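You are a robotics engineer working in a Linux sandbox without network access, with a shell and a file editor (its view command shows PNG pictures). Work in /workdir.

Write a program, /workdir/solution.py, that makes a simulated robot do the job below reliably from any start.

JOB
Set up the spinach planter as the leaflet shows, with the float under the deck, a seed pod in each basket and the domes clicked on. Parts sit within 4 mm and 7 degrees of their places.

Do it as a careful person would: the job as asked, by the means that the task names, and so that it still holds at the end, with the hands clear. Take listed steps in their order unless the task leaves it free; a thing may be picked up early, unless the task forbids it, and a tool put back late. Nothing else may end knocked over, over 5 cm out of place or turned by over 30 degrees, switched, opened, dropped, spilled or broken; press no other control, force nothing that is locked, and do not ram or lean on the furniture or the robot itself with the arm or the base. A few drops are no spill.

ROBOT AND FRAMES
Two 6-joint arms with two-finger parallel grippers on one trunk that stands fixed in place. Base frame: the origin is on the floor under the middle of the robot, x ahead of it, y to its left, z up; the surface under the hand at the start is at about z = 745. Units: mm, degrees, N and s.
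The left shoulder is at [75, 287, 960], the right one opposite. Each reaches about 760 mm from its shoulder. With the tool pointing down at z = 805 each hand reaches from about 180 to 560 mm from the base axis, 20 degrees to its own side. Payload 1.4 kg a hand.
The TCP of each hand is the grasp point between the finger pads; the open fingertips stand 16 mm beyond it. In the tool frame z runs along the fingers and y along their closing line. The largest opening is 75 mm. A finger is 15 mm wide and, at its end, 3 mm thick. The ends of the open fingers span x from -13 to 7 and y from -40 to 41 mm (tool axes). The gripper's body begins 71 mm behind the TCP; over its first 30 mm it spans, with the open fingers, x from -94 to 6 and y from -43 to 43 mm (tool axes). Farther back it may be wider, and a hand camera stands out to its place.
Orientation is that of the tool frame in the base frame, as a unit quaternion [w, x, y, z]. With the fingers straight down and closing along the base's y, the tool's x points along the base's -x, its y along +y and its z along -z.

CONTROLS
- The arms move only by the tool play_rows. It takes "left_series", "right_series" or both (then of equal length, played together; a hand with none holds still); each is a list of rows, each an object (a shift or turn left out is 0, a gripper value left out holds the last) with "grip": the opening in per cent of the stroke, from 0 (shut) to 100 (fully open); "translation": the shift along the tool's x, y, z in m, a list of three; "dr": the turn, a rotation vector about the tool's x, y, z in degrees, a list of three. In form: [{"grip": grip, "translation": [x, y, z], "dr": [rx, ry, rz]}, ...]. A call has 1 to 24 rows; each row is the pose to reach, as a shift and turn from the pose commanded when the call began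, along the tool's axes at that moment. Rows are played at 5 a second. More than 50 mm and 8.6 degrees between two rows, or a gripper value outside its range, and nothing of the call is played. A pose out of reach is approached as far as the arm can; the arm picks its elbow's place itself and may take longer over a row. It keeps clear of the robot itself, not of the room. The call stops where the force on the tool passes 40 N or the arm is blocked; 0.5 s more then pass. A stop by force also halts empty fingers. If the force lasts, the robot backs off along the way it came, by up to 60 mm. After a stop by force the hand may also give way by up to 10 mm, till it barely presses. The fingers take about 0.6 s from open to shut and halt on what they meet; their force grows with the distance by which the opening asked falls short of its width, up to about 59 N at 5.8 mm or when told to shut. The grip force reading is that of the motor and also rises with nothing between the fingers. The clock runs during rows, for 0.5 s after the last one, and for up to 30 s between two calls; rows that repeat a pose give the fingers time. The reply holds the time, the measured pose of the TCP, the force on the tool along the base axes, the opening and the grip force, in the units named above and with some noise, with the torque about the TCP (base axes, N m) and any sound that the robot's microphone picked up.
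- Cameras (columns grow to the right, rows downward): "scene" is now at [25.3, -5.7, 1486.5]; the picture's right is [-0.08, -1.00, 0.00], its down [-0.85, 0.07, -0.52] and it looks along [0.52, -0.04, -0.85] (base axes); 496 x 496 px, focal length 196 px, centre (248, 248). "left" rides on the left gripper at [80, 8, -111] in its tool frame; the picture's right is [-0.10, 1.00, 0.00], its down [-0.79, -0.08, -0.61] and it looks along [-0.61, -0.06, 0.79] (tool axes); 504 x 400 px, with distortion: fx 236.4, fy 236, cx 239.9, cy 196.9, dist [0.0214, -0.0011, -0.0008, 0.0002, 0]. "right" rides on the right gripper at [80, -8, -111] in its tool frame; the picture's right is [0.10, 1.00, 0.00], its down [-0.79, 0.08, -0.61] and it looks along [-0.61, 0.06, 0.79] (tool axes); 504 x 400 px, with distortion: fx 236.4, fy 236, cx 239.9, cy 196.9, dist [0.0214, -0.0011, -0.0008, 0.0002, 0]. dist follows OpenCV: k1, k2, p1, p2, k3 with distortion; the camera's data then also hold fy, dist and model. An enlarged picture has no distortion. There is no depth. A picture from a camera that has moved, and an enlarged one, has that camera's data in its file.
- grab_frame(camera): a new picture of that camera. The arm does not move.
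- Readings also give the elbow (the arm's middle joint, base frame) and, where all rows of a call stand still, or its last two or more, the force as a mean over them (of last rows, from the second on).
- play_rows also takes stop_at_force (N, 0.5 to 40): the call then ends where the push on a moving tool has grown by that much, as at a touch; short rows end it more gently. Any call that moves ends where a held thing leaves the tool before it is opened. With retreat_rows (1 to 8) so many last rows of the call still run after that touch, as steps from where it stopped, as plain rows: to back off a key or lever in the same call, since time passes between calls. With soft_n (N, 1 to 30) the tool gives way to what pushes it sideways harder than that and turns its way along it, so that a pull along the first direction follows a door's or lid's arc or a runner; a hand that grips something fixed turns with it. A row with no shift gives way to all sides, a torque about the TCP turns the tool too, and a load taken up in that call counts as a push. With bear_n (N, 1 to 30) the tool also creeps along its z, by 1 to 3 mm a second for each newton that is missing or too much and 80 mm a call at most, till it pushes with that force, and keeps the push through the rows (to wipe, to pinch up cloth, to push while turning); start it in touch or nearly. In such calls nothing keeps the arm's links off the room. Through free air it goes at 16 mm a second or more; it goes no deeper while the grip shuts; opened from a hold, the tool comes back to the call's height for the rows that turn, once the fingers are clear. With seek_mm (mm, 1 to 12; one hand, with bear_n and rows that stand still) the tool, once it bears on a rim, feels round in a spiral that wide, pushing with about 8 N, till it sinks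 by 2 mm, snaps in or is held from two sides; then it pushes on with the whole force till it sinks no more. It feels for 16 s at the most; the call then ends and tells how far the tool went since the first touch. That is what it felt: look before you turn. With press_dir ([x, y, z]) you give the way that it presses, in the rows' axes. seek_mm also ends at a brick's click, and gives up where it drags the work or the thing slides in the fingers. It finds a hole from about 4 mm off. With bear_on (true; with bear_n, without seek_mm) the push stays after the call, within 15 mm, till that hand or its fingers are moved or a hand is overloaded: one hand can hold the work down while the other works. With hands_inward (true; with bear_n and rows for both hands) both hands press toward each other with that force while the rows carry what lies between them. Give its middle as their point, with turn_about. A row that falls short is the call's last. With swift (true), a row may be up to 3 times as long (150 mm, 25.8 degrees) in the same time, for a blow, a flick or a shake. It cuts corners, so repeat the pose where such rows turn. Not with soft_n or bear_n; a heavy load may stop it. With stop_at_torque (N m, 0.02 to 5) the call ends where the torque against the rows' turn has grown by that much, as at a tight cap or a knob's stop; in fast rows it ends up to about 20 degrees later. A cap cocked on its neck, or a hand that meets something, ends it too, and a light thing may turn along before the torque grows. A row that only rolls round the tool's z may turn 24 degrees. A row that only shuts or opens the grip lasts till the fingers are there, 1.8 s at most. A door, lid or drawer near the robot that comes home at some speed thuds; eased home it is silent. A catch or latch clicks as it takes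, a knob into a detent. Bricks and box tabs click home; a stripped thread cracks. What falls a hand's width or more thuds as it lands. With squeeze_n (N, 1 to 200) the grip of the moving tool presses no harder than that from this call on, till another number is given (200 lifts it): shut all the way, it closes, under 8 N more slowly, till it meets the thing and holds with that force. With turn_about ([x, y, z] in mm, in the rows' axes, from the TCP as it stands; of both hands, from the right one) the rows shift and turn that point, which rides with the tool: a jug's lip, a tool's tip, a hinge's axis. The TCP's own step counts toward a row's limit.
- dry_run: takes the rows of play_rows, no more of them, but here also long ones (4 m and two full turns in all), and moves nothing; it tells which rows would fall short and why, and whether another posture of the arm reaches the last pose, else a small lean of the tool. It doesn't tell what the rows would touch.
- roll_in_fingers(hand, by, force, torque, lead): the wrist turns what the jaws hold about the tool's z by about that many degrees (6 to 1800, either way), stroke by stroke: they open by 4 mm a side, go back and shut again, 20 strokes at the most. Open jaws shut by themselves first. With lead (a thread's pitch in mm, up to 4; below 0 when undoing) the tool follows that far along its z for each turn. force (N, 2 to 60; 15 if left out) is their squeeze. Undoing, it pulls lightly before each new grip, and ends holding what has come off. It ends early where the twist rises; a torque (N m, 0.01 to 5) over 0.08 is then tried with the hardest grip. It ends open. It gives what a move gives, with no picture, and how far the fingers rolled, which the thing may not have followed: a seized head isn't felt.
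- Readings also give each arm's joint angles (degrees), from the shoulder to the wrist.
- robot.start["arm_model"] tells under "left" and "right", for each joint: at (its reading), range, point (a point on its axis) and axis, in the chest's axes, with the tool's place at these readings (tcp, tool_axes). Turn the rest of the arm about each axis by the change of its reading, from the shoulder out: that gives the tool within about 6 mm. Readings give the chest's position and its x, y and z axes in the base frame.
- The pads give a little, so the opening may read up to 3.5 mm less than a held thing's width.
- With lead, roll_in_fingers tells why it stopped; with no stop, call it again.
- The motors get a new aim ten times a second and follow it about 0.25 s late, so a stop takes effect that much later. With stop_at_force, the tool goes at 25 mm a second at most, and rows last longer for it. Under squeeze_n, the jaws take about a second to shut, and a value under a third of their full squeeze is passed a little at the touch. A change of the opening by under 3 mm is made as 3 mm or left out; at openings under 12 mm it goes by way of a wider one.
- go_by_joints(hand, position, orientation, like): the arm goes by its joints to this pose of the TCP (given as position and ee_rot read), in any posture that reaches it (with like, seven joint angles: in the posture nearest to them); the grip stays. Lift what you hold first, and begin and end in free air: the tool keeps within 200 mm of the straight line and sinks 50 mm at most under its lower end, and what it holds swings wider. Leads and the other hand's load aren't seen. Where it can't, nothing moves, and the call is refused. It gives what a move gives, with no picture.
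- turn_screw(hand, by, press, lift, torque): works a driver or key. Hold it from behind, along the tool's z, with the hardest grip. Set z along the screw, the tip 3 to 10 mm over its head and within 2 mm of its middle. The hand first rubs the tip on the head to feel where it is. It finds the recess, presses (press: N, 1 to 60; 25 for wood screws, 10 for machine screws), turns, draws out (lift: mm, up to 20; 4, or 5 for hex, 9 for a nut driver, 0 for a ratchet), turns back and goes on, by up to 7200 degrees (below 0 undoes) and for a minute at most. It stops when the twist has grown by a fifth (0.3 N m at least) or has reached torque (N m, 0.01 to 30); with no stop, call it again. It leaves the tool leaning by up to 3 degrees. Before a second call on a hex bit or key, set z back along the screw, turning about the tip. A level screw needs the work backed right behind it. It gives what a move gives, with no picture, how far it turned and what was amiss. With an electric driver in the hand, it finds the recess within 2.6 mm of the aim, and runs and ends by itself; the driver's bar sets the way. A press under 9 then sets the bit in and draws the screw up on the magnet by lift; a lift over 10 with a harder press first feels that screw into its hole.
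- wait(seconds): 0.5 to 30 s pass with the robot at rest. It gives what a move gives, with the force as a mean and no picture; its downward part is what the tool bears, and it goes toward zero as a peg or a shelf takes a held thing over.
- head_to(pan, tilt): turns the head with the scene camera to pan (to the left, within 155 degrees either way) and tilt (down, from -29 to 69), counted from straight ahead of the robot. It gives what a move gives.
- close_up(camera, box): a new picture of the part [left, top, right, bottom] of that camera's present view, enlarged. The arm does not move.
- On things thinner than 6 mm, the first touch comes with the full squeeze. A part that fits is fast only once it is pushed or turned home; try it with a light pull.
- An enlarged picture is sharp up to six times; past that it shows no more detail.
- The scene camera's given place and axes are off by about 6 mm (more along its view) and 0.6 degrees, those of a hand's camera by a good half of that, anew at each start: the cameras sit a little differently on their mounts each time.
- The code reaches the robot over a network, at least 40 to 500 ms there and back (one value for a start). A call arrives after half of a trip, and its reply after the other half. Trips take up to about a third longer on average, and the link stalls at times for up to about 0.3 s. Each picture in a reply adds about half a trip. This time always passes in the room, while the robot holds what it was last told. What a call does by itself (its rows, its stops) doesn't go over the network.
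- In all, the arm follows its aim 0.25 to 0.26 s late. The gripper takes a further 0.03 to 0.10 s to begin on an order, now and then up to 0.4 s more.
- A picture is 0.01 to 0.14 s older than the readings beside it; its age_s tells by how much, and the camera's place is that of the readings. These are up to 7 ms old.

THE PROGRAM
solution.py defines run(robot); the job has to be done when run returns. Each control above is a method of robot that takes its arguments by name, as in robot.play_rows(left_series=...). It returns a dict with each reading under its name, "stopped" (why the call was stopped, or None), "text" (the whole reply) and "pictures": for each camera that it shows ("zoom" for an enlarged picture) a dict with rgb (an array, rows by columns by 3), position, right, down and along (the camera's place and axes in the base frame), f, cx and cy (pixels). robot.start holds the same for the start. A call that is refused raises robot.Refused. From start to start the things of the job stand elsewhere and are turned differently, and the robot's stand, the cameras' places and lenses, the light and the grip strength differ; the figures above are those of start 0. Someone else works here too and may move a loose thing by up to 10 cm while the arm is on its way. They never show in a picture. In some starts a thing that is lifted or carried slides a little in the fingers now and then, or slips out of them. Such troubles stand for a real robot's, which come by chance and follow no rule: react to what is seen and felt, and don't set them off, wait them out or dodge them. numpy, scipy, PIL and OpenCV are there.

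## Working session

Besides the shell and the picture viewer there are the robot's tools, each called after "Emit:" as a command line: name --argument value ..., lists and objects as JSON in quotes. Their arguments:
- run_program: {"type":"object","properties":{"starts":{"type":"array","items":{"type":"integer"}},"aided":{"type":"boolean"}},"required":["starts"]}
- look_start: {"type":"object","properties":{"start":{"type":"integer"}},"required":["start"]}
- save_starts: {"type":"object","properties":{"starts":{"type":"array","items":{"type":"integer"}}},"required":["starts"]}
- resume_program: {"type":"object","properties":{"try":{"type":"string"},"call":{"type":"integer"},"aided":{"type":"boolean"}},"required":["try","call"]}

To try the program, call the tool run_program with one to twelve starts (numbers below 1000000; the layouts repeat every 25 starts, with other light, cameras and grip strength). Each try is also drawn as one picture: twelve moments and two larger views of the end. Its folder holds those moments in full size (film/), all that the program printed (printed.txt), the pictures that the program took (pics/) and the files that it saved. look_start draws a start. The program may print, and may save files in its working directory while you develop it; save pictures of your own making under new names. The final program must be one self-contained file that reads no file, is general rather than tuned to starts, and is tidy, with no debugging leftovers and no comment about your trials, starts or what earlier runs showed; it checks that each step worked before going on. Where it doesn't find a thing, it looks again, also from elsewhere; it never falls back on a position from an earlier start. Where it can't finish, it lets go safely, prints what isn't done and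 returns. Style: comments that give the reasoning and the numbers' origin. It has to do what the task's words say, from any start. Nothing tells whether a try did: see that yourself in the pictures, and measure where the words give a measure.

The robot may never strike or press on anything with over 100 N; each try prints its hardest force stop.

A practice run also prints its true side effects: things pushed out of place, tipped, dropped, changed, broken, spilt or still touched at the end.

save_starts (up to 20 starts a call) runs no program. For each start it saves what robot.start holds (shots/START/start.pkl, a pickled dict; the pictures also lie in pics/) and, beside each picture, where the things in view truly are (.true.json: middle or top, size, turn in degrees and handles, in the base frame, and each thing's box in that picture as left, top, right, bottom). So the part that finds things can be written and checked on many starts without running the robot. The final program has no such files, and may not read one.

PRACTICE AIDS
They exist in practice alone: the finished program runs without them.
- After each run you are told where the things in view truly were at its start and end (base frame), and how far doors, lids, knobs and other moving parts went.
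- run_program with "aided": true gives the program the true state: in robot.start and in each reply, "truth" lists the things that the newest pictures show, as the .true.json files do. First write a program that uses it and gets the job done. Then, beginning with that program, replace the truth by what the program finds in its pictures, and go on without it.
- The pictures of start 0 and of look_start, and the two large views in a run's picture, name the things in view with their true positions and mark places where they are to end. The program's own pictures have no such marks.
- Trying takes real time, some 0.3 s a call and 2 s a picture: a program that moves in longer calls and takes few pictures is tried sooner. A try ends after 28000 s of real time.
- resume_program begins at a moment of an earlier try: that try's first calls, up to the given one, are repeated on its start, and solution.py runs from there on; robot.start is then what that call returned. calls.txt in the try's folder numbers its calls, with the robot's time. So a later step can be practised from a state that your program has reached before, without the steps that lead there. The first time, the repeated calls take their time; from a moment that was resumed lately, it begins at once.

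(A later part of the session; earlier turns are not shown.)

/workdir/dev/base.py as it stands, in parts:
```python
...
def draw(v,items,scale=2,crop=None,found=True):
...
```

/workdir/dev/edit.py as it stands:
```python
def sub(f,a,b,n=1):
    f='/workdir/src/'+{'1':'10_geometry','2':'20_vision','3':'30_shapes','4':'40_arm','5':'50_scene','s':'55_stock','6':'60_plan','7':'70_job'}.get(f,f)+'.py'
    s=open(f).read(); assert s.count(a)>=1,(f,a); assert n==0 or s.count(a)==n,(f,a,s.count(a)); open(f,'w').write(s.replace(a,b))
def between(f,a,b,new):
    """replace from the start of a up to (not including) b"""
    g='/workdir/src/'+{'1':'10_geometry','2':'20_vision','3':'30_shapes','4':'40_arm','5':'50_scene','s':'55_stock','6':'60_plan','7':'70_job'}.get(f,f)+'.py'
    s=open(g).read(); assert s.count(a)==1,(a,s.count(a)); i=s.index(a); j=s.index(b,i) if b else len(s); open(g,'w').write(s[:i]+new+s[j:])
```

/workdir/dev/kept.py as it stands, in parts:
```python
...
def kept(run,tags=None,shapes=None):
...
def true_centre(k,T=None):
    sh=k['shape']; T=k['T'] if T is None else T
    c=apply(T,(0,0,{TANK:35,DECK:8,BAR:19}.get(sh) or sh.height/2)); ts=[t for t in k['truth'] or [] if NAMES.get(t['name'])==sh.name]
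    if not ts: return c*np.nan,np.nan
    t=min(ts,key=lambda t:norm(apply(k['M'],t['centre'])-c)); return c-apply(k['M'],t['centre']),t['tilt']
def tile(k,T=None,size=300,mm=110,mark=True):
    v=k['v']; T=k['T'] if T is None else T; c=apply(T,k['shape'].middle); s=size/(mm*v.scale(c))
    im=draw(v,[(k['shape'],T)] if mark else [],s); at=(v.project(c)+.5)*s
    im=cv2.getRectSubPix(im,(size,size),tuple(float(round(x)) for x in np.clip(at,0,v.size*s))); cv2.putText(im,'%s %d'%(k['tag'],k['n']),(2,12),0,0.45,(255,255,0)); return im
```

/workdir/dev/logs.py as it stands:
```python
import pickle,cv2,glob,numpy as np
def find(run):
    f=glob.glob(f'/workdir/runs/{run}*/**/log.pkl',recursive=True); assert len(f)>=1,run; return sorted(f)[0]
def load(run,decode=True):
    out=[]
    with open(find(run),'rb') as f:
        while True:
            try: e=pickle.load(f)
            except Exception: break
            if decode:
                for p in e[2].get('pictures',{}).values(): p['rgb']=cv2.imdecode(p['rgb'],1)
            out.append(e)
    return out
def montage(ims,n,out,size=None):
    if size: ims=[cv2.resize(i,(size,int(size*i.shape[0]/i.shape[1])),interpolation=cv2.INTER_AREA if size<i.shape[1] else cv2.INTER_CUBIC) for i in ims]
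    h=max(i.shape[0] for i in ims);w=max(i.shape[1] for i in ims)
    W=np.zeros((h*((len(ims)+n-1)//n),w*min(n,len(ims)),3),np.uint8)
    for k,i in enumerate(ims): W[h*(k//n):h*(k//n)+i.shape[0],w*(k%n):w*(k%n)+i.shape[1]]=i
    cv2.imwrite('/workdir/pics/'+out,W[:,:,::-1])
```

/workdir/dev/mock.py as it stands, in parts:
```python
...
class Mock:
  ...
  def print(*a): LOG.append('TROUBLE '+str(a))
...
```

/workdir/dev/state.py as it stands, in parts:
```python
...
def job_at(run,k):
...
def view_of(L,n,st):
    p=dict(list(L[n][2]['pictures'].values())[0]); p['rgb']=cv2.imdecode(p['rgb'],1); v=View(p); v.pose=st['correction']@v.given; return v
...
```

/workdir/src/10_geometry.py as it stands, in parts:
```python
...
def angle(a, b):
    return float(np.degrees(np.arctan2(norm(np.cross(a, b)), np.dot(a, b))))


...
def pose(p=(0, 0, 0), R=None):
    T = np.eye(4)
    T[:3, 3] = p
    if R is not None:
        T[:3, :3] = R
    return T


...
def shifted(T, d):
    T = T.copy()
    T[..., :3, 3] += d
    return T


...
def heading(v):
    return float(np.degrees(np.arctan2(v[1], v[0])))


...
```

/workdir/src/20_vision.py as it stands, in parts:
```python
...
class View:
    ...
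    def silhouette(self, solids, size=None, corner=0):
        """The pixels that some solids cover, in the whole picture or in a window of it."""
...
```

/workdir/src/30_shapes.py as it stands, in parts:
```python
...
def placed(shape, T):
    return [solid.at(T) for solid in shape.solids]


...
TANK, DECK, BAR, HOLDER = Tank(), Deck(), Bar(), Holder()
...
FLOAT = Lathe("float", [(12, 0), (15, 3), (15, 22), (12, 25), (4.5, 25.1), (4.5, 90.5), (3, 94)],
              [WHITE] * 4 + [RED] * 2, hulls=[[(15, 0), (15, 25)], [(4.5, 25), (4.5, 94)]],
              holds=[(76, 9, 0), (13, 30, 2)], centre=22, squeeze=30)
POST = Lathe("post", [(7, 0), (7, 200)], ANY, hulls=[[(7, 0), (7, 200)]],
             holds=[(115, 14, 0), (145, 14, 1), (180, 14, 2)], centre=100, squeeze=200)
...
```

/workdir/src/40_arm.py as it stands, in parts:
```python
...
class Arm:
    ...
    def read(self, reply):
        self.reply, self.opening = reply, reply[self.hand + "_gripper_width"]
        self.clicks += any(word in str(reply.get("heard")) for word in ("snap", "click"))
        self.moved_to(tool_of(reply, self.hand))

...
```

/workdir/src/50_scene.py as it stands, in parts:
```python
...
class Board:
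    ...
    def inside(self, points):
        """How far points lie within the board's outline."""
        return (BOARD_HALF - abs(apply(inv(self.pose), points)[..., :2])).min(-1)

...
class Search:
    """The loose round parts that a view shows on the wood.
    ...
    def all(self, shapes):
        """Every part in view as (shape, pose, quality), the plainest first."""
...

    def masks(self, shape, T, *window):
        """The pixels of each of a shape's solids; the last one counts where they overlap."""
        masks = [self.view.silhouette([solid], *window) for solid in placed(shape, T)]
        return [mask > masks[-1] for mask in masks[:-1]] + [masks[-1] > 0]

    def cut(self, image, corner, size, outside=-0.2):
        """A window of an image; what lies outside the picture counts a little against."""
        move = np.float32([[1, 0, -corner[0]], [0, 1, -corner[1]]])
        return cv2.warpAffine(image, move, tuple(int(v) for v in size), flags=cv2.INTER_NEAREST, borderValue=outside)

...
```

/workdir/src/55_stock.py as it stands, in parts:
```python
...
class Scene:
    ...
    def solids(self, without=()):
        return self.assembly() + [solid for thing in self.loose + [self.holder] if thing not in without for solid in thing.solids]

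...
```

```bash
cd /workdir; cat dev/seg.sh dev/ev.sh; grep -n '=====' runs/021_start2/out.txt; awk '/===== 1 deck/{f=1} f' runs/021_start2/out.txt | grep -v -e settle -e survey -e ' hole' -e fingers -e ' long' | cut -c1-260 | head -60
```

```text
#!/bin/bash
# seg.sh RUN FROM TO [exclude] [width]
f=$(ls -d /workdir/runs/$1*/ | head -1)out.txt
awk -F'[][]' -v a=$2 -v b=$3 '$2>=a && $2<=b' $f | grep -v -E "settle|fingers|hole|trace|route${4:+|$4}" | sed -e 's/  */ /g' -e 's/\[ /[/g' -e 's/-0\. /0 /g' -e 's/\. / /g' -e 's/\.\]/]/g' -e 's/ slid .*\] \([a-z ]*@\)/ \1/' | cut -c1-${5:-150}
#!/bin/bash
# ev.sh RUN [pattern] [width]: events of a run, repeats folded
f=$(ls -d /workdir/runs/$1*/ | head -1)out.txt
grep -E "${2:-PRINT|HEARD|SLIDE|MOVED|=====}" $f | grep -E '^\[' | sed -e 's/; trying again//' -e 's/ cpu [0-9]*//' -e 's/===== /#/' -e 's/  */ /g' -e 's/\[ /[/g' -e 's/PRINT //' -e 's/HEARD //' | cut -c1-${3:-130} | awk '{k=$0; sub(/^\[[0-9]+\] /,"",k); if(k!=p) printf "%s | ", $0; p=k} END{print ""}'
73:[54] ===== 0 float cpu 16
116:[82] ===== 1 deck cpu 21
[82] ===== 1 deck cpu 21
[83] trace 70.0 0.93 0.77 281 [ 0. -0.  0. -0.  0.  0.]
[83] seated deck 0.1 0.05 20 6.4 [ 4.9 -0.5  0.1  0.1  0.5 -0. ] free 0.24 [ 7.3 -4.3  2.5 -3.1  3.7 -1.5] 18.9 TRUE (([100.1,   0. ,  18. ]), 0, -90.0)
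[86] trace 16.0 1.0 1.0 202 [-0. -0.  0. -0.  0. -0.]
[86] trace 38.0 1.0 1.0 180 [-0.  0.  0. -0.  0.  0.]
[86] plan right 6.4 [ 406.  -135.4  775.1] tilt 0 q [ 22.  31. 111.  24.   5.  23.] 42 hold [ -1.2 -33.1  16.7] 15
[88] edges deck 1.0 1.0 168 [-1.1  0.2  0.5 -0.1  0.2 -0. ] deck@[ 405. -135.  776.] t0 ERR [-0.6  0.7  0.5] t0
[88] again []
[88] plan right 5.1 [ 404.9 -135.2  775.5] tilt 0 q [ 22.  31. 111.  24.   5.  23.] 42 hold [ -1.2 -33.1  16.7] 15
[90] close 1.0 1.0 154 0.2 [0.3 0.1 0.2 0.1 0.1 0. ] deck@[ 405. -135.  776.] t0 ERR [-0.3  0.8  0.7] t0
[91] reach [-4.5 -1.  -1.7 -0.3  0.8 -0. ]
[94] grip [-0.7 -0.8 -1.4 -0.4  0.1 -0. ] width 20.3 22
[99] route right 4 [([ 407., -160.,  884.]), ([ 410., -158.,  823.]), ([ 410., -158.,  823.])]
[106] trace 70.0 0.92 0.77 280 [-0.  0.  0. -0.  0. -0.]
[106] seated deck 0.13 0.07 26 7.9 [ 4.9  0.3  0.3 -1.   0.3 -0.5] free 0.24 [ 7.4 -3.9  1.9 -4.4  4.7 -2.1] 26.4 TRUE (([98.1,  1. , 18. ]), 0, -90.0)
[109] trace 16.0 0.83 0.55 168 [-0.6  0.7 -0.   0.   0.   0. ]
[109] trace 38.0 1.0 1.0 180 [-0. -0.  0. -0.  0. -0.]
[109] plan right 6.4 [ 402.3 -134.2  777.5] tilt 0 q [ 22.  30. 111.  24.   5.  23.] 42 hold [ -1.2 -33.1  16.7] 15
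[111] edges deck 1.0 1.0 165 [ 0.8 -0.4 -2.1  0.   0.  -0. ] deck@[ 403. -135.  775.] t0 ERR [-0.4  0.4  0.4] t0
[111] again []
[111] plan right 5.1 [ 403.1 -134.6  775.4] tilt 0 q [ 22.  31. 111.  24.   5.  23.] 42 hold [ -1.2 -33.1  16.7] 15
[113] close 1.0 1.0 154 0.2 [-0.1  0.4  0.1  0.1 -0.   0.1] deck@[ 403. -134.  776.] t0 ERR [-0.5  0.8  0.6] t0
[114] reach [ 0.2 -0.8  1.1  0.1 -0.1 -0.2]
[116] grip [ 0.2 -0.8  1.4  0.1 -0.1 -0.2] width 20.2 22
[117] route right 4 [([ 408., -157.,  911.]), ([ 309., -158.,  922.]), ([ 309., -158.,  922.])]
[119] held 0.97 0.74 158 2.3 [ 0.3  0.5  1.1 -0.1  0.1  0.3] slid 0.97 0.74 [ 0.3  0.6  1.1 -0.1  0.1  0.2] deck@[ 302. -135.  906.] t0 ERR [-0.1  1.6  2.2] t0
[120] trace 70.0 0.96 0.89 152 [ 0.3  0.  -0.   0.  -0.   0. ]
[120] held 0.81 0.65 100 4.0 [-0.4 -1.4  0.6  0.   0.   0. ] slid 0.85 0.54 [-1.3 -1.2  2.1  0.6  0.4  0.3] deck@[ 302. -137.  907.] t0 ERR [-0.5  0.   2.6] t0
[120] place q [ 29.  -1. 118.  48.   7.  30.] (3.0000000000000107, 37)
[120] route right 4 [([ 308., -159.,  923.]), ([ 309., -158.,  901.]), ([ 309., -158.,  901.])]
[125] trace 70.0 0.89 0.73 148 [ 0.2  0.1  0.  -0.  -0.   0. ]
[125] held 0.93 0.85 116 0.8 [-0.5  0.3 -0.2  0.  -0.   0. ] slid 0.94 0.81 [-1.5  0.7  1.7  0.6  0.3  0.3] deck@[ 302. -135.  866.] t0 ERR [-1.2 -0.4  2. ] t0
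[125] lined [ 0.9 -0.1] 0.2
[127] trace 70.0 0.93 0.76 191 [-0.2  0.2  0.  -0.  -0.   0.1]
[127] held 0.82 0.53 103 0.3 [-0.1 -0.  -0.1  0.1  0.   0. ] slid 0.96 0.83 [-3.2  1.4  6.2  2.1  1.2  1. ] deck@[ 303. -135.  839.] t0 ERR [-0.7 -0.5  1.7] t0
[127] TAKEN as slid deck@[ 300. -134.  845.] t2 ERR [-3.6  0.6  8. ] t0
[127] lower [ 5.  10.2] [-0.8, -0.7, -1.3] deck@[ 300. -135.  844.] t2 ERR [-3.   0.2  6.7] t0
[127] PRINT the deck ended 10 mm above and 5 mm beside its place; trying again
[131] route right 4 [([ 306., -159.,  949.]), ([ 411., -157.,  881.]), ([ 411., -157.,  821.])]
[138] trace 70.0 0.93 0.77 281 [ 0.  0.  0. -0.  0. -0.]
[138] seated deck 0.12 0.06 24 9.0 [ 4.8 -0.7 -0.   1.3  0.8  0.3] free 0.33 [ 6.9 -4.1  4.  -2.3  2.8 -1.2] 14.1 TRUE (([103.1,   3. ,  18. ]), 0, -91.0)
[141] trace 16.0 0.98 0.91 197 [-1.1  0.9 -0.   0.   0.  -0.7]
[141] trace 38.0 1.0 1.0 180 [-0. -0.  0. -0.  0. -0.]
[141] plan right 6.4 [ 403.9 -131.7  783.4] tilt 0 q [ 22.  29. 111.  25.   5.  24.] 42 hold [ -1.2 -33.1  16.7] 15
[143] edges deck 1.0 1.0 172 [ 4.  -1.4 -7.8 -0.5  0.3 -0.3] deck@[ 408. -133.  776.] t0 ERR [-0.6 -0.1  0.6] t0
[143] again []
[143] plan right 5.1 [ 407.9 -133.   775.6] tilt 0 q [ 22.  31. 110.  25.   5.  24.] 42 hold [ -1.2 -33.1  16.7] 15
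[145] close 1.0 1.0 155 0.2 [ 0.4 -0.3  0.  -0.  -0.1 -0. ] deck@[ 408. -133.  776.] t0 ERR [-0.2 -0.4  0.6] t0
[146] reach [-0.7 -0.7  0.5  0.1  0.  -0.1]
[148] grip [-0.7 -0.8  0.9  0.1  0.  -0.2] width 20.2 22
[149] route right 4 [([ 413., -156.,  870.]), ([ 308., -158.,  922.]), ([ 308., -158.,  922.])]
[151] held 0.96 0.74 156 2.2 [ 0.3  0.6  0.9 -0.1  0.2  0.2] slid 0.95 0.68 [ 0.3  0.6  1.  -0.1  0.2  0.1] deck@[ 304. -134.  906.] t0 ERR [-0.4  0.8  1.7] t1
[152] trace 70.0 0.96 0.89 153 [ 0.3  0.  -0.   0.  -0.   0. ]
[152] held 0.83 0.67 102 2.4 [-0.4 -1.   0.4 -0.   0.   0.1] slid 0.85 0.53 [-1.5 -0.8  2.1  0.6  1.6  0.4] deck@[ 304. -135.  906.] t0 ERR [-0.8 -0.4  2. ] t1
[152] place q [ 29.  -1. 118.  48.   7.  31.] (3.0000000000000178, 37)
[152] route right 4 [([ 309., -158.,  922.]), ([ 308., -158.,  901.]), ([ 308., -158.,  901.])]
[159] trace 70.0 0.9 0.73 149 [ 0.2  0.1  0.  -0.  -0.   0. ]
[159] held 0.82 0.54 98 0.9 [-0.1 -0.6 -0.   0.1 -0.1  0. ] slid 0.83 0.44 [-1.1 -0.1  2.2  0.8 -0.2  0.4] deck@[ 303. -136.  867.] t0 ERR [-0.9 -0.3  1.6] t1
[159] lined [0.9 0.3] 0.3
[161] trace 70.0 0.95 0.87 170 [-0.2  0.2  0.  -0.  -0.   0.1]
```

```bash
cd /workdir; cat > /tmp/t.py <<'E'
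exec(open('/workdir/dev/kept.py').read())
K=[k for k in kept('021_start2',['held'],['deck']) if k['n'] in(127,)]
k=K[0]; v=k['v']; v.fingers=[]
T0=k['tool']@k['held']
c,_=true_centre(k,T0); print(c)
Tt=shifted(T0,-c)
montage([draw(v,[(DECK,Tt)],3)[250:1000],draw(v,[(DECK,k['T'])],3)[250:1000]],1,'a.png',1300)
E
python3 /tmp/t.py
```

```text
[-0.54 -0.53  1.85]
```

View /workdir/pics/a.png

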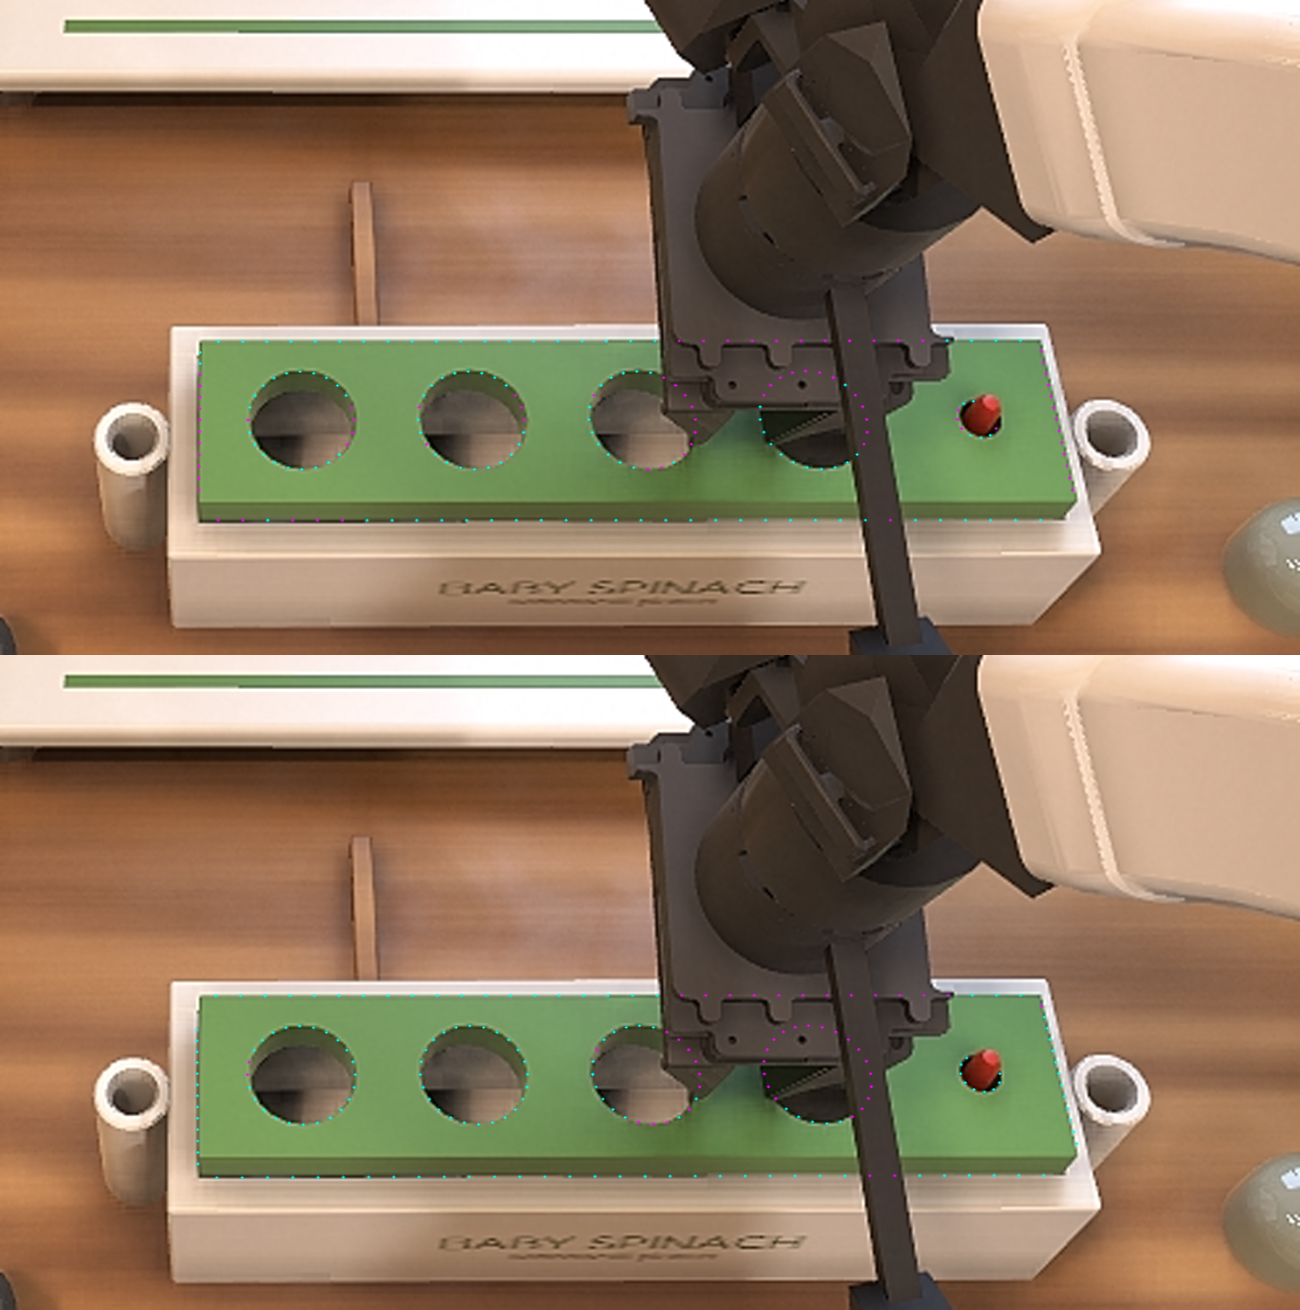

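```bash
cd /workdir; grep -h 'seated deck' runs/021_start{3,9}/out.txt | cut -c1-220 | head -5; echo; dev/ev.sh 021_start3; dev/ev.sh 021_start9; dev/ev.sh 021_start11; dev/ev.sh 021_start1/; echo; dev/seg.sh 021_start1/ 50 135 'survey|long' 200
```

```text
[84] seated deck 0.19 0.07 31 2.6 [-1.2 -0.2 -0.  -0.2  0.5  0.4] free 0.19 [-0.7  2.4 -2.8  0.1 13.4  0.3] 14.7 TRUE (([99.9,  0. , 18. ]), 0, -90.0)
[133] seated deck 0.92 0.62 151 0.9 [ 0.3 -0.3  0.1 -0.   0.8  0.2] free 1.0 [-1.6 -0.8  3.1 -0.8  1.4 -0.3] 5.4 TRUE (([ 0., -1., 70.]), 0, -90.0)
[137] seated deck 0.92 0.62 151 0.8 [ 0.3 -0.3  0.1 -0.   0.8  0.2] free 1.0 [-1.6 -0.8  3.2 -0.9  1.4 -0.3] 5.6 TRUE (([ 0., -1., 70.]), 0, -90.0)
[141] seated deck 0.92 0.66 152 0.8 [ 0.3 -0.3  0.1 -0.   0.8  0.2] free 1.0 [-1.6 -0.8  3.1 -0.8  1.4 -0.3] 5.5 TRUE (([ 0., -1., 70.]), 0, -90.0)
[145] seated deck 0.92 0.66 151 0.8 [ 0.3 -0.3  0.1 -0.   0.8  0.2] free 0.99 [-1.6 -0.8  3.1 -0.8  1.4 -0.3] 5.5 TRUE (([ 0., -1., 70.]), 0, -90.0)

[53] #0 float | [83] #1 deck | [136] no way to bring a deck to its place | [192] Giving up: a deck is still not in its place. | [192] Not done: deck, basket, pod, dome, basket, pod, dome, basket, pod, dome, basket, pod, dome, post, post, light bar | 
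[53] #0 float | [99] the float ended 8 mm above and 4 mm beside its place | [123] the float ended 5 mm above and 2 mm beside its place | [152] #1 deck | [198] #2 basket | [226] #3 basket | [258] #4 basket | [282] #5 basket | [306] #6 pod | [320] SLIDE pod [-1.4 4.1 -4.1] [413.0, -137.0, 926.0] 1 | [338] #7 pod | [366] #8 pod | [394] #9 pod | [423] #10 dome | [451] the dome ended 6 mm above and 1 mm beside its place | [505] the dome ended 6 mm above and 2 mm beside its place | [541] the dome ended 9 mm above and 2 mm beside its place | [567] snap None | [571] #11 dome | [595] the dome ended 5 mm above and 2 mm beside its place | [614] the dome ended 8 mm above and 1 mm beside its place | [627] the dome ended 9 mm above and 1 mm beside its place | [639] the dome ended 6 mm above and 2 mm beside its place | [659] SLIDE dome [-2.8 -4.4 1.8] [477.0, -30.0, 900.0] 1 | [672] the dome ended 9 mm above and 1 mm beside its place | [674] SLIDE dome [3.1 -3.4 1.4] [490.0, -25.0, 896.0] 5 | [677] SLIDE dome [-3.1 2.7 -2.4] [418.0, -35.0, 897.0] 1 | [684] the dome ended 8 mm above and 3 mm beside its place | [686] SLIDE dome [4.4 -7. 5.9] [491.0, -26.0, 889.0] 4 | [689] SLIDE dome [-4.4 6. -6.5] [421.0, -34.0, 898.0] 1 | [698] the dome ended 6 mm above and 1 mm beside its place | [700] SLIDE dome [3.3 -5.8 5.6] [494.0, -25.0, 893.0] 5 | [703] SLIDE dome [-3.5 5.3 -5.6] [418.0, -33.0, 898.0] 1 | [710] the dome ended 8 mm above and 1 mm beside its place | [730] SLIDE dome [-0.5 -3.9 2.4] [494.0, -20.0, 898.0] 6 | [748] the dome ended 8 mm above and 1 mm beside its place | [760] the dome ended 6 mm above and 1 mm beside its place | [772] the dome ended 8 mm above and 1 mm beside its place | [786] the dome ended 9 mm above and 2 mm beside its place | [788] SLIDE dome [-3.6 1.9 -2.2] [358.0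, -361.0, 808.0] 1 | [807] SLIDE dome [1.7 -14.5 11.9] [503.0, -17.0, 890.0] 9 | [810] SLIDE dome [-0. 12.4 -9.6] [425.0, -32.0, 896.0] 2 | [825] the dome ended 8 mm above and 0 mm beside its place | [825] Giving up: a dome is still not in its place. | [825] Not done: dome, dome, dome, post, post, light bar | [827] SLIDE dome [-3.5 1.6 -3.2] [357.0, -361.0, 809.0] 1 | 
[57] #0 float | [99] the float ended 7 mm above and 2 mm beside its place | [109] the float ended 7 mm above and 5 mm beside its place | [127] #1 deck | [140] the deck sits askew in the fingers | [210] Giving up: a deck is still not in its place. | [210] Not done: deck, basket, pod, dome, basket, pod, dome, basket, pod, dome, basket, pod, dome, post, post, light bar | 

grep: /workdir/runs/021_start1/film/out.txt: No such file or directory
awk: fatal: cannot open file `/workdir/runs/021_start1/film/out.txt' for reading: No such file or directory
```

```bash
cd /workdir; sed -i 's#f=$(ls -d /workdir/runs/$1\*/ | head -1)out.txt#f=/workdir/runs/$1/out.txt#' dev/seg.sh dev/ev.sh; sed -i "s#f=glob.glob(f'/workdir/runs/{run}\*/\*\*/log.pkl',recursive=True)#f=glob.glob(f'/workdir/runs/{run}/log.pkl')#" dev/logs.py; dev/seg.sh 021_start1 55 135 'survey|long|no clear' 200;  dev/seg.sh 021_start9 423 452 'survey|long' 200
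```

```text
[55] seated float 0.24 0.05 16 5.5 [-3.7 1.7 -0.1 -1.1 -0.2 0 ] free 0.28 [-8.7 -0.7 -1.4 -4.2 -1.2 0 ] 0.0 TRUE (([58.2, -406 , 35 ]), 0, 156.0)
[58] plan right 15.3 [440.4 -339.7 760 ] tilt 99 q [-8 43 97 41 1 30] 44 hold [0 0 13] 100
[60] edges float 0.07 0.02 8 [-6.7 5.6 -0.1 0.2 0 1.1] float@[453 -349 756] t99 ERR [-18.8 -50.2 -6.1] t88
[60] again [(0.63, 'float@[478 -295 759] t93 ERR [5.9 3.5 -3.2] t88'), (0.94, 'dome@[503 -302 774] t0 ERR [-80.8 27 5.9] t17')]
[60] PRINT the float is not where it was seen; trying again
[63] seated float 0.26 0.05 18 5.3 [-3.9 1.8 -0.1 -0.7 -0.2 0 ] free 0.22 [-8.6 -0.4 -1.8 -3.5 -0.6 0 ] 0.0 TRUE (([96.1, -372 , 5 ]), 88, 157.0)
[66] plan right 15.8 [459.8 -322.9 759.9] tilt 90 q [-8 41 99 39 -20 -66] 44 hold [-2.8 0 12 ] 110
[69] edges float 0.96 0.91 89 [-1.1 0.1 1.6 1.7 -1 0.8] float@[471 -301 763] t88 ERR [-1 -2.4 1.1] t88
[69] again []
[69] plan right 14.3 [458.4 -322.7 762.3] tilt 88 q [-5 43 94 45 -12 -64] 50 hold [-3 0 12.5] 100
[71] close 0.97 0.87 98 0.6 [-0.3 -0.4 0.2 -0.1 0.1 0 ] float@[471 -302 763] t88 ERR [-1.3 -2.8 1.2] t88
[72] reach [-0.6 1.3 -0.1 -0.1 -0.1 0 ]
[74] grip [-1.2 1.4 -1.8 -0.1 -0.1 0 ] width 29.3 30
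[76] HEARD None stopped in row 4 (right hand): the held thing left the tool; the commanded pose is now the measured one
[81] seated float 0.27 0.05 18 7.9 [-4.6 1.9 -0.2 -1.1 -0.3 0 ] free 0.26 [-9 -0.3 -1 -3.6 -1.7 0 ] 0.0 TRUE (([81.1, -366 , 5 ]), 87, 150.0)
[84] plan right 16.8 [444.6 -317.7 760.8] tilt 90 q [-23 41 114 28 -29 99] 50 hold [2.6 0 11.5] 120
[86] edges float 0.95 0.89 107 [0.7 2.4 0 1.8 -1.1 2.2] float@[457 -293 762] t88 ERR [-0.3 -0.3 0.5] t87
[86] again [(0.52, 'float@[462 -284 768] t99 ERR [5.2 8.9 5.8] t87'), (0.88, 'dome@[504 -300 774] t1 ERR [-80.6 28.9 6.1] t17'), (0.96, 'dome@[397 -259 774] t0 ERR [0 -0.5 0.2] t0'), (0.74, 'dome@[332
[86] plan right 16.4 [444.6 -314.8 761.6] tilt 88 q [-20 40 111 34 -22 100] 44 hold [2.8 0 12 ] 110
[88] close 0.99 0.95 111 0.5 [-0.1 -0.2 0.6 0.3 -0.1 0 ] float@[457 -293 763] t88 ERR [-0.4 -0.5 1.3] t87
[89] reach [-0.6 0.5 -0.4 0.1 0.3 0 ]
[91] grip [0 0.1 -0.8 0 0.1 0 ] width 28.7 30
[94] held 0.94 0.46 67 4.4 [0.9 0.4 -0.8 -1.3 -1.3 -0.9] float@[461 96 952] t54 ERR [0.7 0.9 0.4] t54
[94] meet [433.6 109.8 972.8] [23.9 65.1 52.3 35.3 -72.8 79.6] [-29.8 -4.6 125.3 3.7 -3.5 -1.4] hold [0 0 76] 0
[96] passed 0.9 0.69 9 [1.8 -4.4 8.7 0.1 0.4 -0.1] float@[463 92 962] t54 ERR [2.5 -3.7 9.6] t54
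[98] reach [3.1 -1.2 1.3 0.1 -0.3 0.1]
[101] grip [3.1 -0.8 2.1 0 0 0.3] width 1.0 9
[106] held 0.93 0.47 67 1.0 [0.2 0.2 -0.2 -0.1 0 -0.1] float@[460 96 950] t54 ERR [1 0.7 1 ] t54
[106] meet [432.1 109.9 970.4] [23.9 64.2 54.8 33 -72.6 80.6] [-29.7 -4.7 125.9 3.3 -3.1 -1.3] hold [0 0 76] 0
[108] passed 0.9 0.69 9 [0.9 -5.4 7.8 0.1 0.5 -0.2] float@[461 90 958] t53 ERR [2.1 -4.8 9.2] t54
[110] reach [2.2 -0.7 -1.4 0.2 0.4 0.1]
[114] grip [3.3 0.2 -0.9 0.5 0.3 0.5] width 6.9 9
[129] PRINT Giving up: a float is still not in its place.
[129] PRINT Not done: float, deck, basket, pod, dome, basket, pod, dome, basket, pod, dome, basket, pod, dome, post, post, light bar
[130] HEARD thud stopped in row 4 (left hand): the held thing left the tool; the commanded pose is now the measured one
[423] seated pod [-0.46000000834465027, -0.699999988079071, 0.75] TRUE (([-0.9, 108.8, 73 ]), 0, 165.0)
[423] ===== 10 dome cpu 68
[424] basket 1.0 [-0.6 0.1 0 -0.1 0.1 0 ] (([0.1, 108.9, 65 ]), 0, -72.0)
[424] seated dome [-0.44999998807907104, -0.6899999976158142, 0.75] TRUE (([43.4, -277.1, 17 ]), 0, -2.0)
[427] plan right 2.9 [370.1 -377.1 773 ] tilt 0 q [-22 31 117 34 -5 53] 64 hold [0 0 17] 10
[429] again [(0.92, 'dome@[370 -378 774] t1 ERR [-2.1 0.9 -0.2] t0'), (0.89, 'dome@[465 -372 774] t0 ERR [-1.8 1.1 -0.4] t0')]
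[429] plan right 2.2 [369.8 -377.8 773 ] tilt 1 q [-22 31 116 36 -4 54] 64 hold [0.5 0 20 ] 10
[431] close 0.98 0.94 89 0.6 [-0.2 0.1 0.1 0.1 1 0 ] dome@[370 -378 774] t2 ERR [-1.9 1 -0.1] t0
[432] reach [-0.1 0.4 -0.6 0.4 0.3 -0.2]
[434] grip [-0.2 0.3 -0.8 0.3 0.3 -0.2] width 41.7 44
[437] held 0.92 0.79 12 2.6 [0.8 -0.1 0.7 0 0 0 ] dome@[427 12 924] t0 ERR [-1 1.7 2.5] t1
[438] place q [36 45 55 74 -8 98] (-1.9999999999999858, 59)
[445] lined [0.7 -1.3] 0.4
[446] lower [0.9 2 ] [-1.0, -0.7, 0.9] dome@[426 13 873] t0 ERR [-0.5 2.3 0.7] t1
[448] lined [0.5 -0.3] 0.4
[449] lower [2.5 4.8] [0.4, -0.7, 3.0] dome@[425 15 865] t1 ERR [-1 2.7 1.2] t1
[450] wiggled [1 4.4] dome@[426 13 865] t0 ERR [-1.9 3.3 0.7] t1
[451] lower [1.1 6 ] [-0.6, -0.4, 3.5] dome@[427 13 865] t0 ERR [-1.7 3.4 0.8] t1
[451] PRINT the dome ended 6 mm above and 1 mm beside its place; trying again
```

View /workdir/runs/021_start1/film.png

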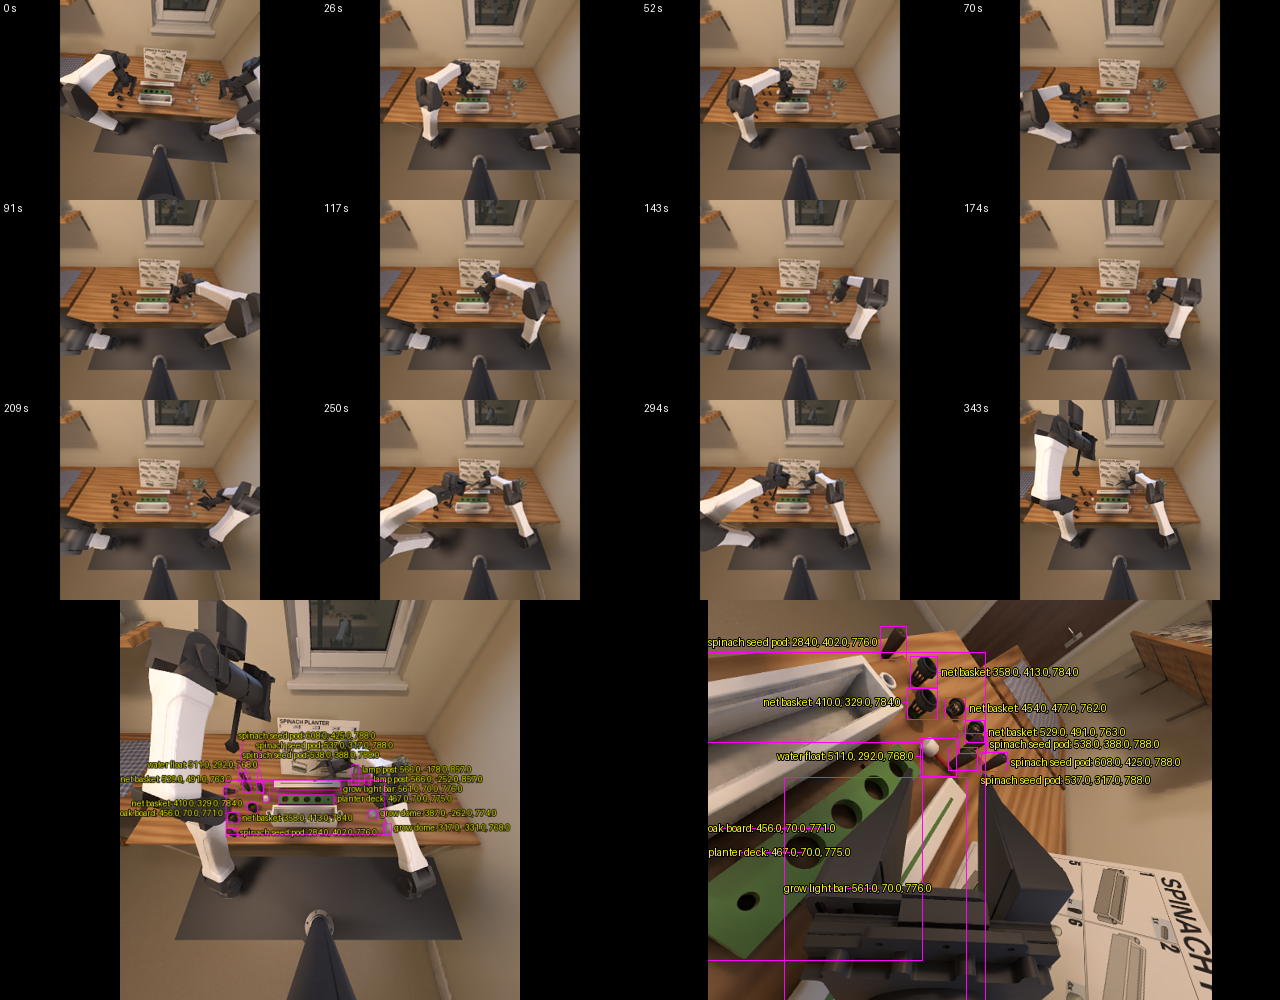

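```bash
cd /workdir; grep -E 'survey.*float' runs/021_start1/out.txt | head -5 | cut -c1-120; cat > /tmp/t.py <<'E'
exec(open('/workdir/dev/state.py').read())
job,st,L=job_at('021_start1',0); sc=job.scene
v=view_of(L,58,st)
v.blockers=sc.solids(without=[t for t in sc.loose if t.shape not in (DECK,BAR,POST)])
S=Search(v,sc.board,v.blockers+sc.clutter)
Tt=st['M']@pose((424,-336,745)); print(Tt[:3,3], sc.board.inside(Tt[:3,3]))
old=S.refine
def refine(shape,T,tilt):
    r=old(shape,T,tilt); print(round(angle(T[:3,2],Z)),T[:3,3],'->',r[1][:3,3],round(angle(r[1][:3,2],Z)),round(r[2],2)); return r
S.refine=refine
om=S.match
ms=[]
def match(*a):
    m=om(*a); ms.append((round(m[0]),round(angle(m[2][:,2],Z)),round(heading(m[2][:,2])))); return m
S.match=match
f=S.all([FLOAT]); print(sorted(ms)[::-1][:4],[m for m in ms if m[1]==0]); print(old(FLOAT,Tt,1.0)[2])
k=dict(v=v,shape=FLOAT,tag='',n=0)
K=kept('021_start1',['passed'])
K[0]['v'].fingers=[]
montage([tile(k,f[0][1],400,150),tile(k,Tt,400,150),tile(K[0],None,400,130)],3,'a.png')
E
python3 /tmp/t.py
```

```text
[10] survey 0.88 float@[ 435. -335.  792.] t0 ERR [ 0.6 -2.1 -0.2] t0
[33] survey 0.87 float@[ 435. -335.  792.] t0 ERR [ 0.4 -2.  -0.2] t0
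[54] survey 0.87 float@[ 435. -335.  792.] t0 ERR [ 0.5 -2.  -0.2] t0
[58] survey 0.88 float@[ 460. -355.  756.] t99 ERR [ 25.2 -22.5 -35.9] t0
[66] survey 0.91 float@[ 473. -302.  760.] t90 ERR [ 0.7 -2.8 -2.1] t88
[ 434.29 -332.81  745.  ] -25.000000000000057
0 [ 436.1  -336.31  745.  ] -> [ 434.65 -335.2   744.76] 1 0.88
99 [ 423.72 -323.34  763.6 ] -> [ 425.09 -326.97  763.51] 99 0.73
107 [ 418.83 -320.22  775.36] -> [ 420.86 -323.37  775.38] 107 0.79
[(296, 99, -42), (289, 0, 0), (272, 99, -36), (166, 99, -114)] [(289, 0, 0)]
0.0
```

View /workdir/pics/a.png

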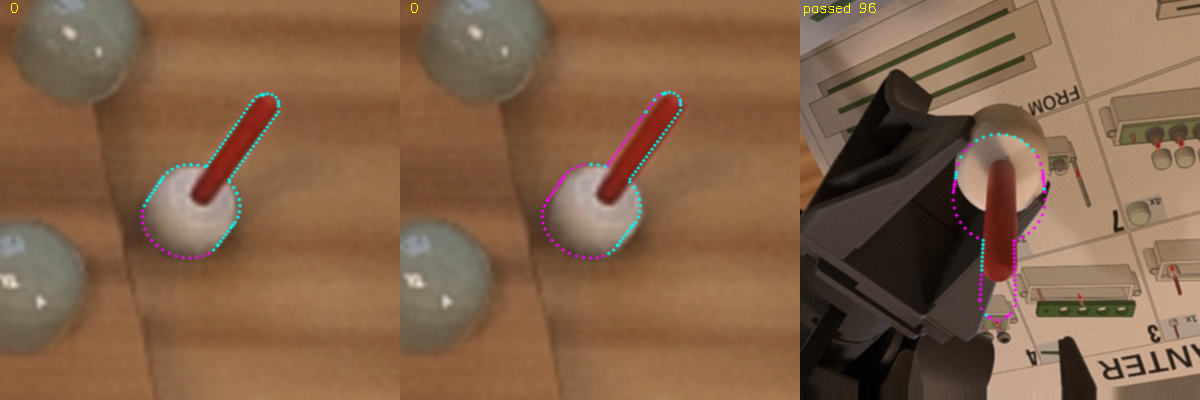

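```bash
cd /workdir; python3 - <<'E'
exec(open('dev/edit.py').read())
between('5','    def masks(self','    def cut(self','''    def masks(self, shape, T, *window):
        """The pixels of each of a shape's solids; the nearer one counts where they overlap."""
        masks = [self.view.silhouette([solid], *window) for solid in placed(shape, T)]
        front = masks[-1 if (self.view.eye - T[:3, 3]) @ T[:3, 2] > 0 else 0]
        return [mask > 0 if mask is front else mask > front for mask in masks]

''')
E
cat > /tmp/t.py <<'E'
exec(open('/workdir/dev/state.py').read())
import os
for run in ['021_start%d'%i for i in (1,2,3,4,9,11)]+['015_start%d'%i for i in (0,5,7)]:
  job,st,L=job_at(run,0); sc=job.scene; t=[t for t in L[0][2]['truth'] if 'float' in t['name']][0]
  out=[]
  for n in [n for n in range(5,st['n']+6) if L[n][0]=='close_up' and L[n][1]['camera']=='scene' and L[n][1]['box'][2]-L[n][1]['box'][0]>170][-5:]:
    v=view_of(L,n,st)
    v.blockers=sc.solids(without=[t for t in sc.loose if t.shape not in (DECK,BAR,POST)])
    S=Search(v,sc.board,v.blockers+sc.clutter); old=S.refine; rs=[]
    def refine(shape,T,tilt):
        r=old(shape,T,tilt); rs.append((round(r[2],2),round(angle(r[1][:3,2],Z)))); return r
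    S.refine=refine
    f=S.all([FLOAT])
    if f: out.append((n,sorted(rs)[::-1][:3]))
  print(run,t['tilt'],out)
E
python3 /tmp/t.py
```

```text
021_start1 0 [(53, [(np.float64(0.87), 0), (np.float64(0.79), 106), (np.float64(0.79), 99)]), (54, [(np.float64(0.85), 1), (np.float64(0.76), 108), (np.float64(0.69), 99)]), (57, [(np.float64(0.86), 0), (np.float64(0.85), 99), (np.float64(0.78), 106)]), (58, [(np.float64(0.88), 1), (np.float64(0.76), 107), (np.float64(0.72), 99)])]
021_start2 0 [(54, [(np.float64(0.78), 1), (np.float64(0.67), 98), (np.float64(0.42), 83)]), (58, [(np.float64(0.79), 1), (np.float64(0.68), 98), (np.float64(0.41), 83)])]
021_start3 0 [(52, [(np.float64(0.85), 0), (np.float64(0.78), 108), (np.float64(0.75), 99)]), (53, [(np.float64(0.83), 1), (np.float64(0.77), 110), (np.float64(0.69), 99)]), (56, [(np.float64(0.85), 0), (np.float64(0.76), 108), (np.float64(0.76), 99)]), (57, [(np.float64(0.84), 1), (np.float64(0.78), 110), (np.float64(0.69), 99)])]
021_start4 0 [(55, [(np.float64(0.83), 1), (np.float64(0.64), 99)]), (59, [(np.float64(0.84), 1), (np.float64(0.64), 99)])]
021_start9 99 [(32, [(np.float64(0.9), 99)]), (53, [(np.float64(0.91), 99)]), (57, [(np.float64(0.91), 99)])]
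021_start11 99 [(57, [(np.float64(0.91), 99)]), (61, [(np.float64(0.9), 99)])]
015_start0 0 [(51, [(np.float64(0.8), 1), (np.float64(0.73), 99), (np.float64(0.69), 99)]), (55, [(np.float64(0.81), 1), (np.float64(0.71), 99), (np.float64(0.68), 98)])]
015_start5 0 [(55, [(np.float64(0.87), 0), (np.float64(0.73), 100), (np.float64(0.71), 98)]), (59, [(np.float64(0.87), 0), (np.float64(0.73), 100), (np.float64(0.71), 98)])]
015_start7 0 [(52, [(np.float64(0.93), 0), (np.float64(0.71), 99)]), (53, [(np.float64(0.93), 1), (np.float64(0.71), 99)]), (56, [(np.float64(0.93), 0), (np.float64(0.72), 99)]), (57, [(np.float64(0.92), 1), (np.float64(0.71), 99)])]
```

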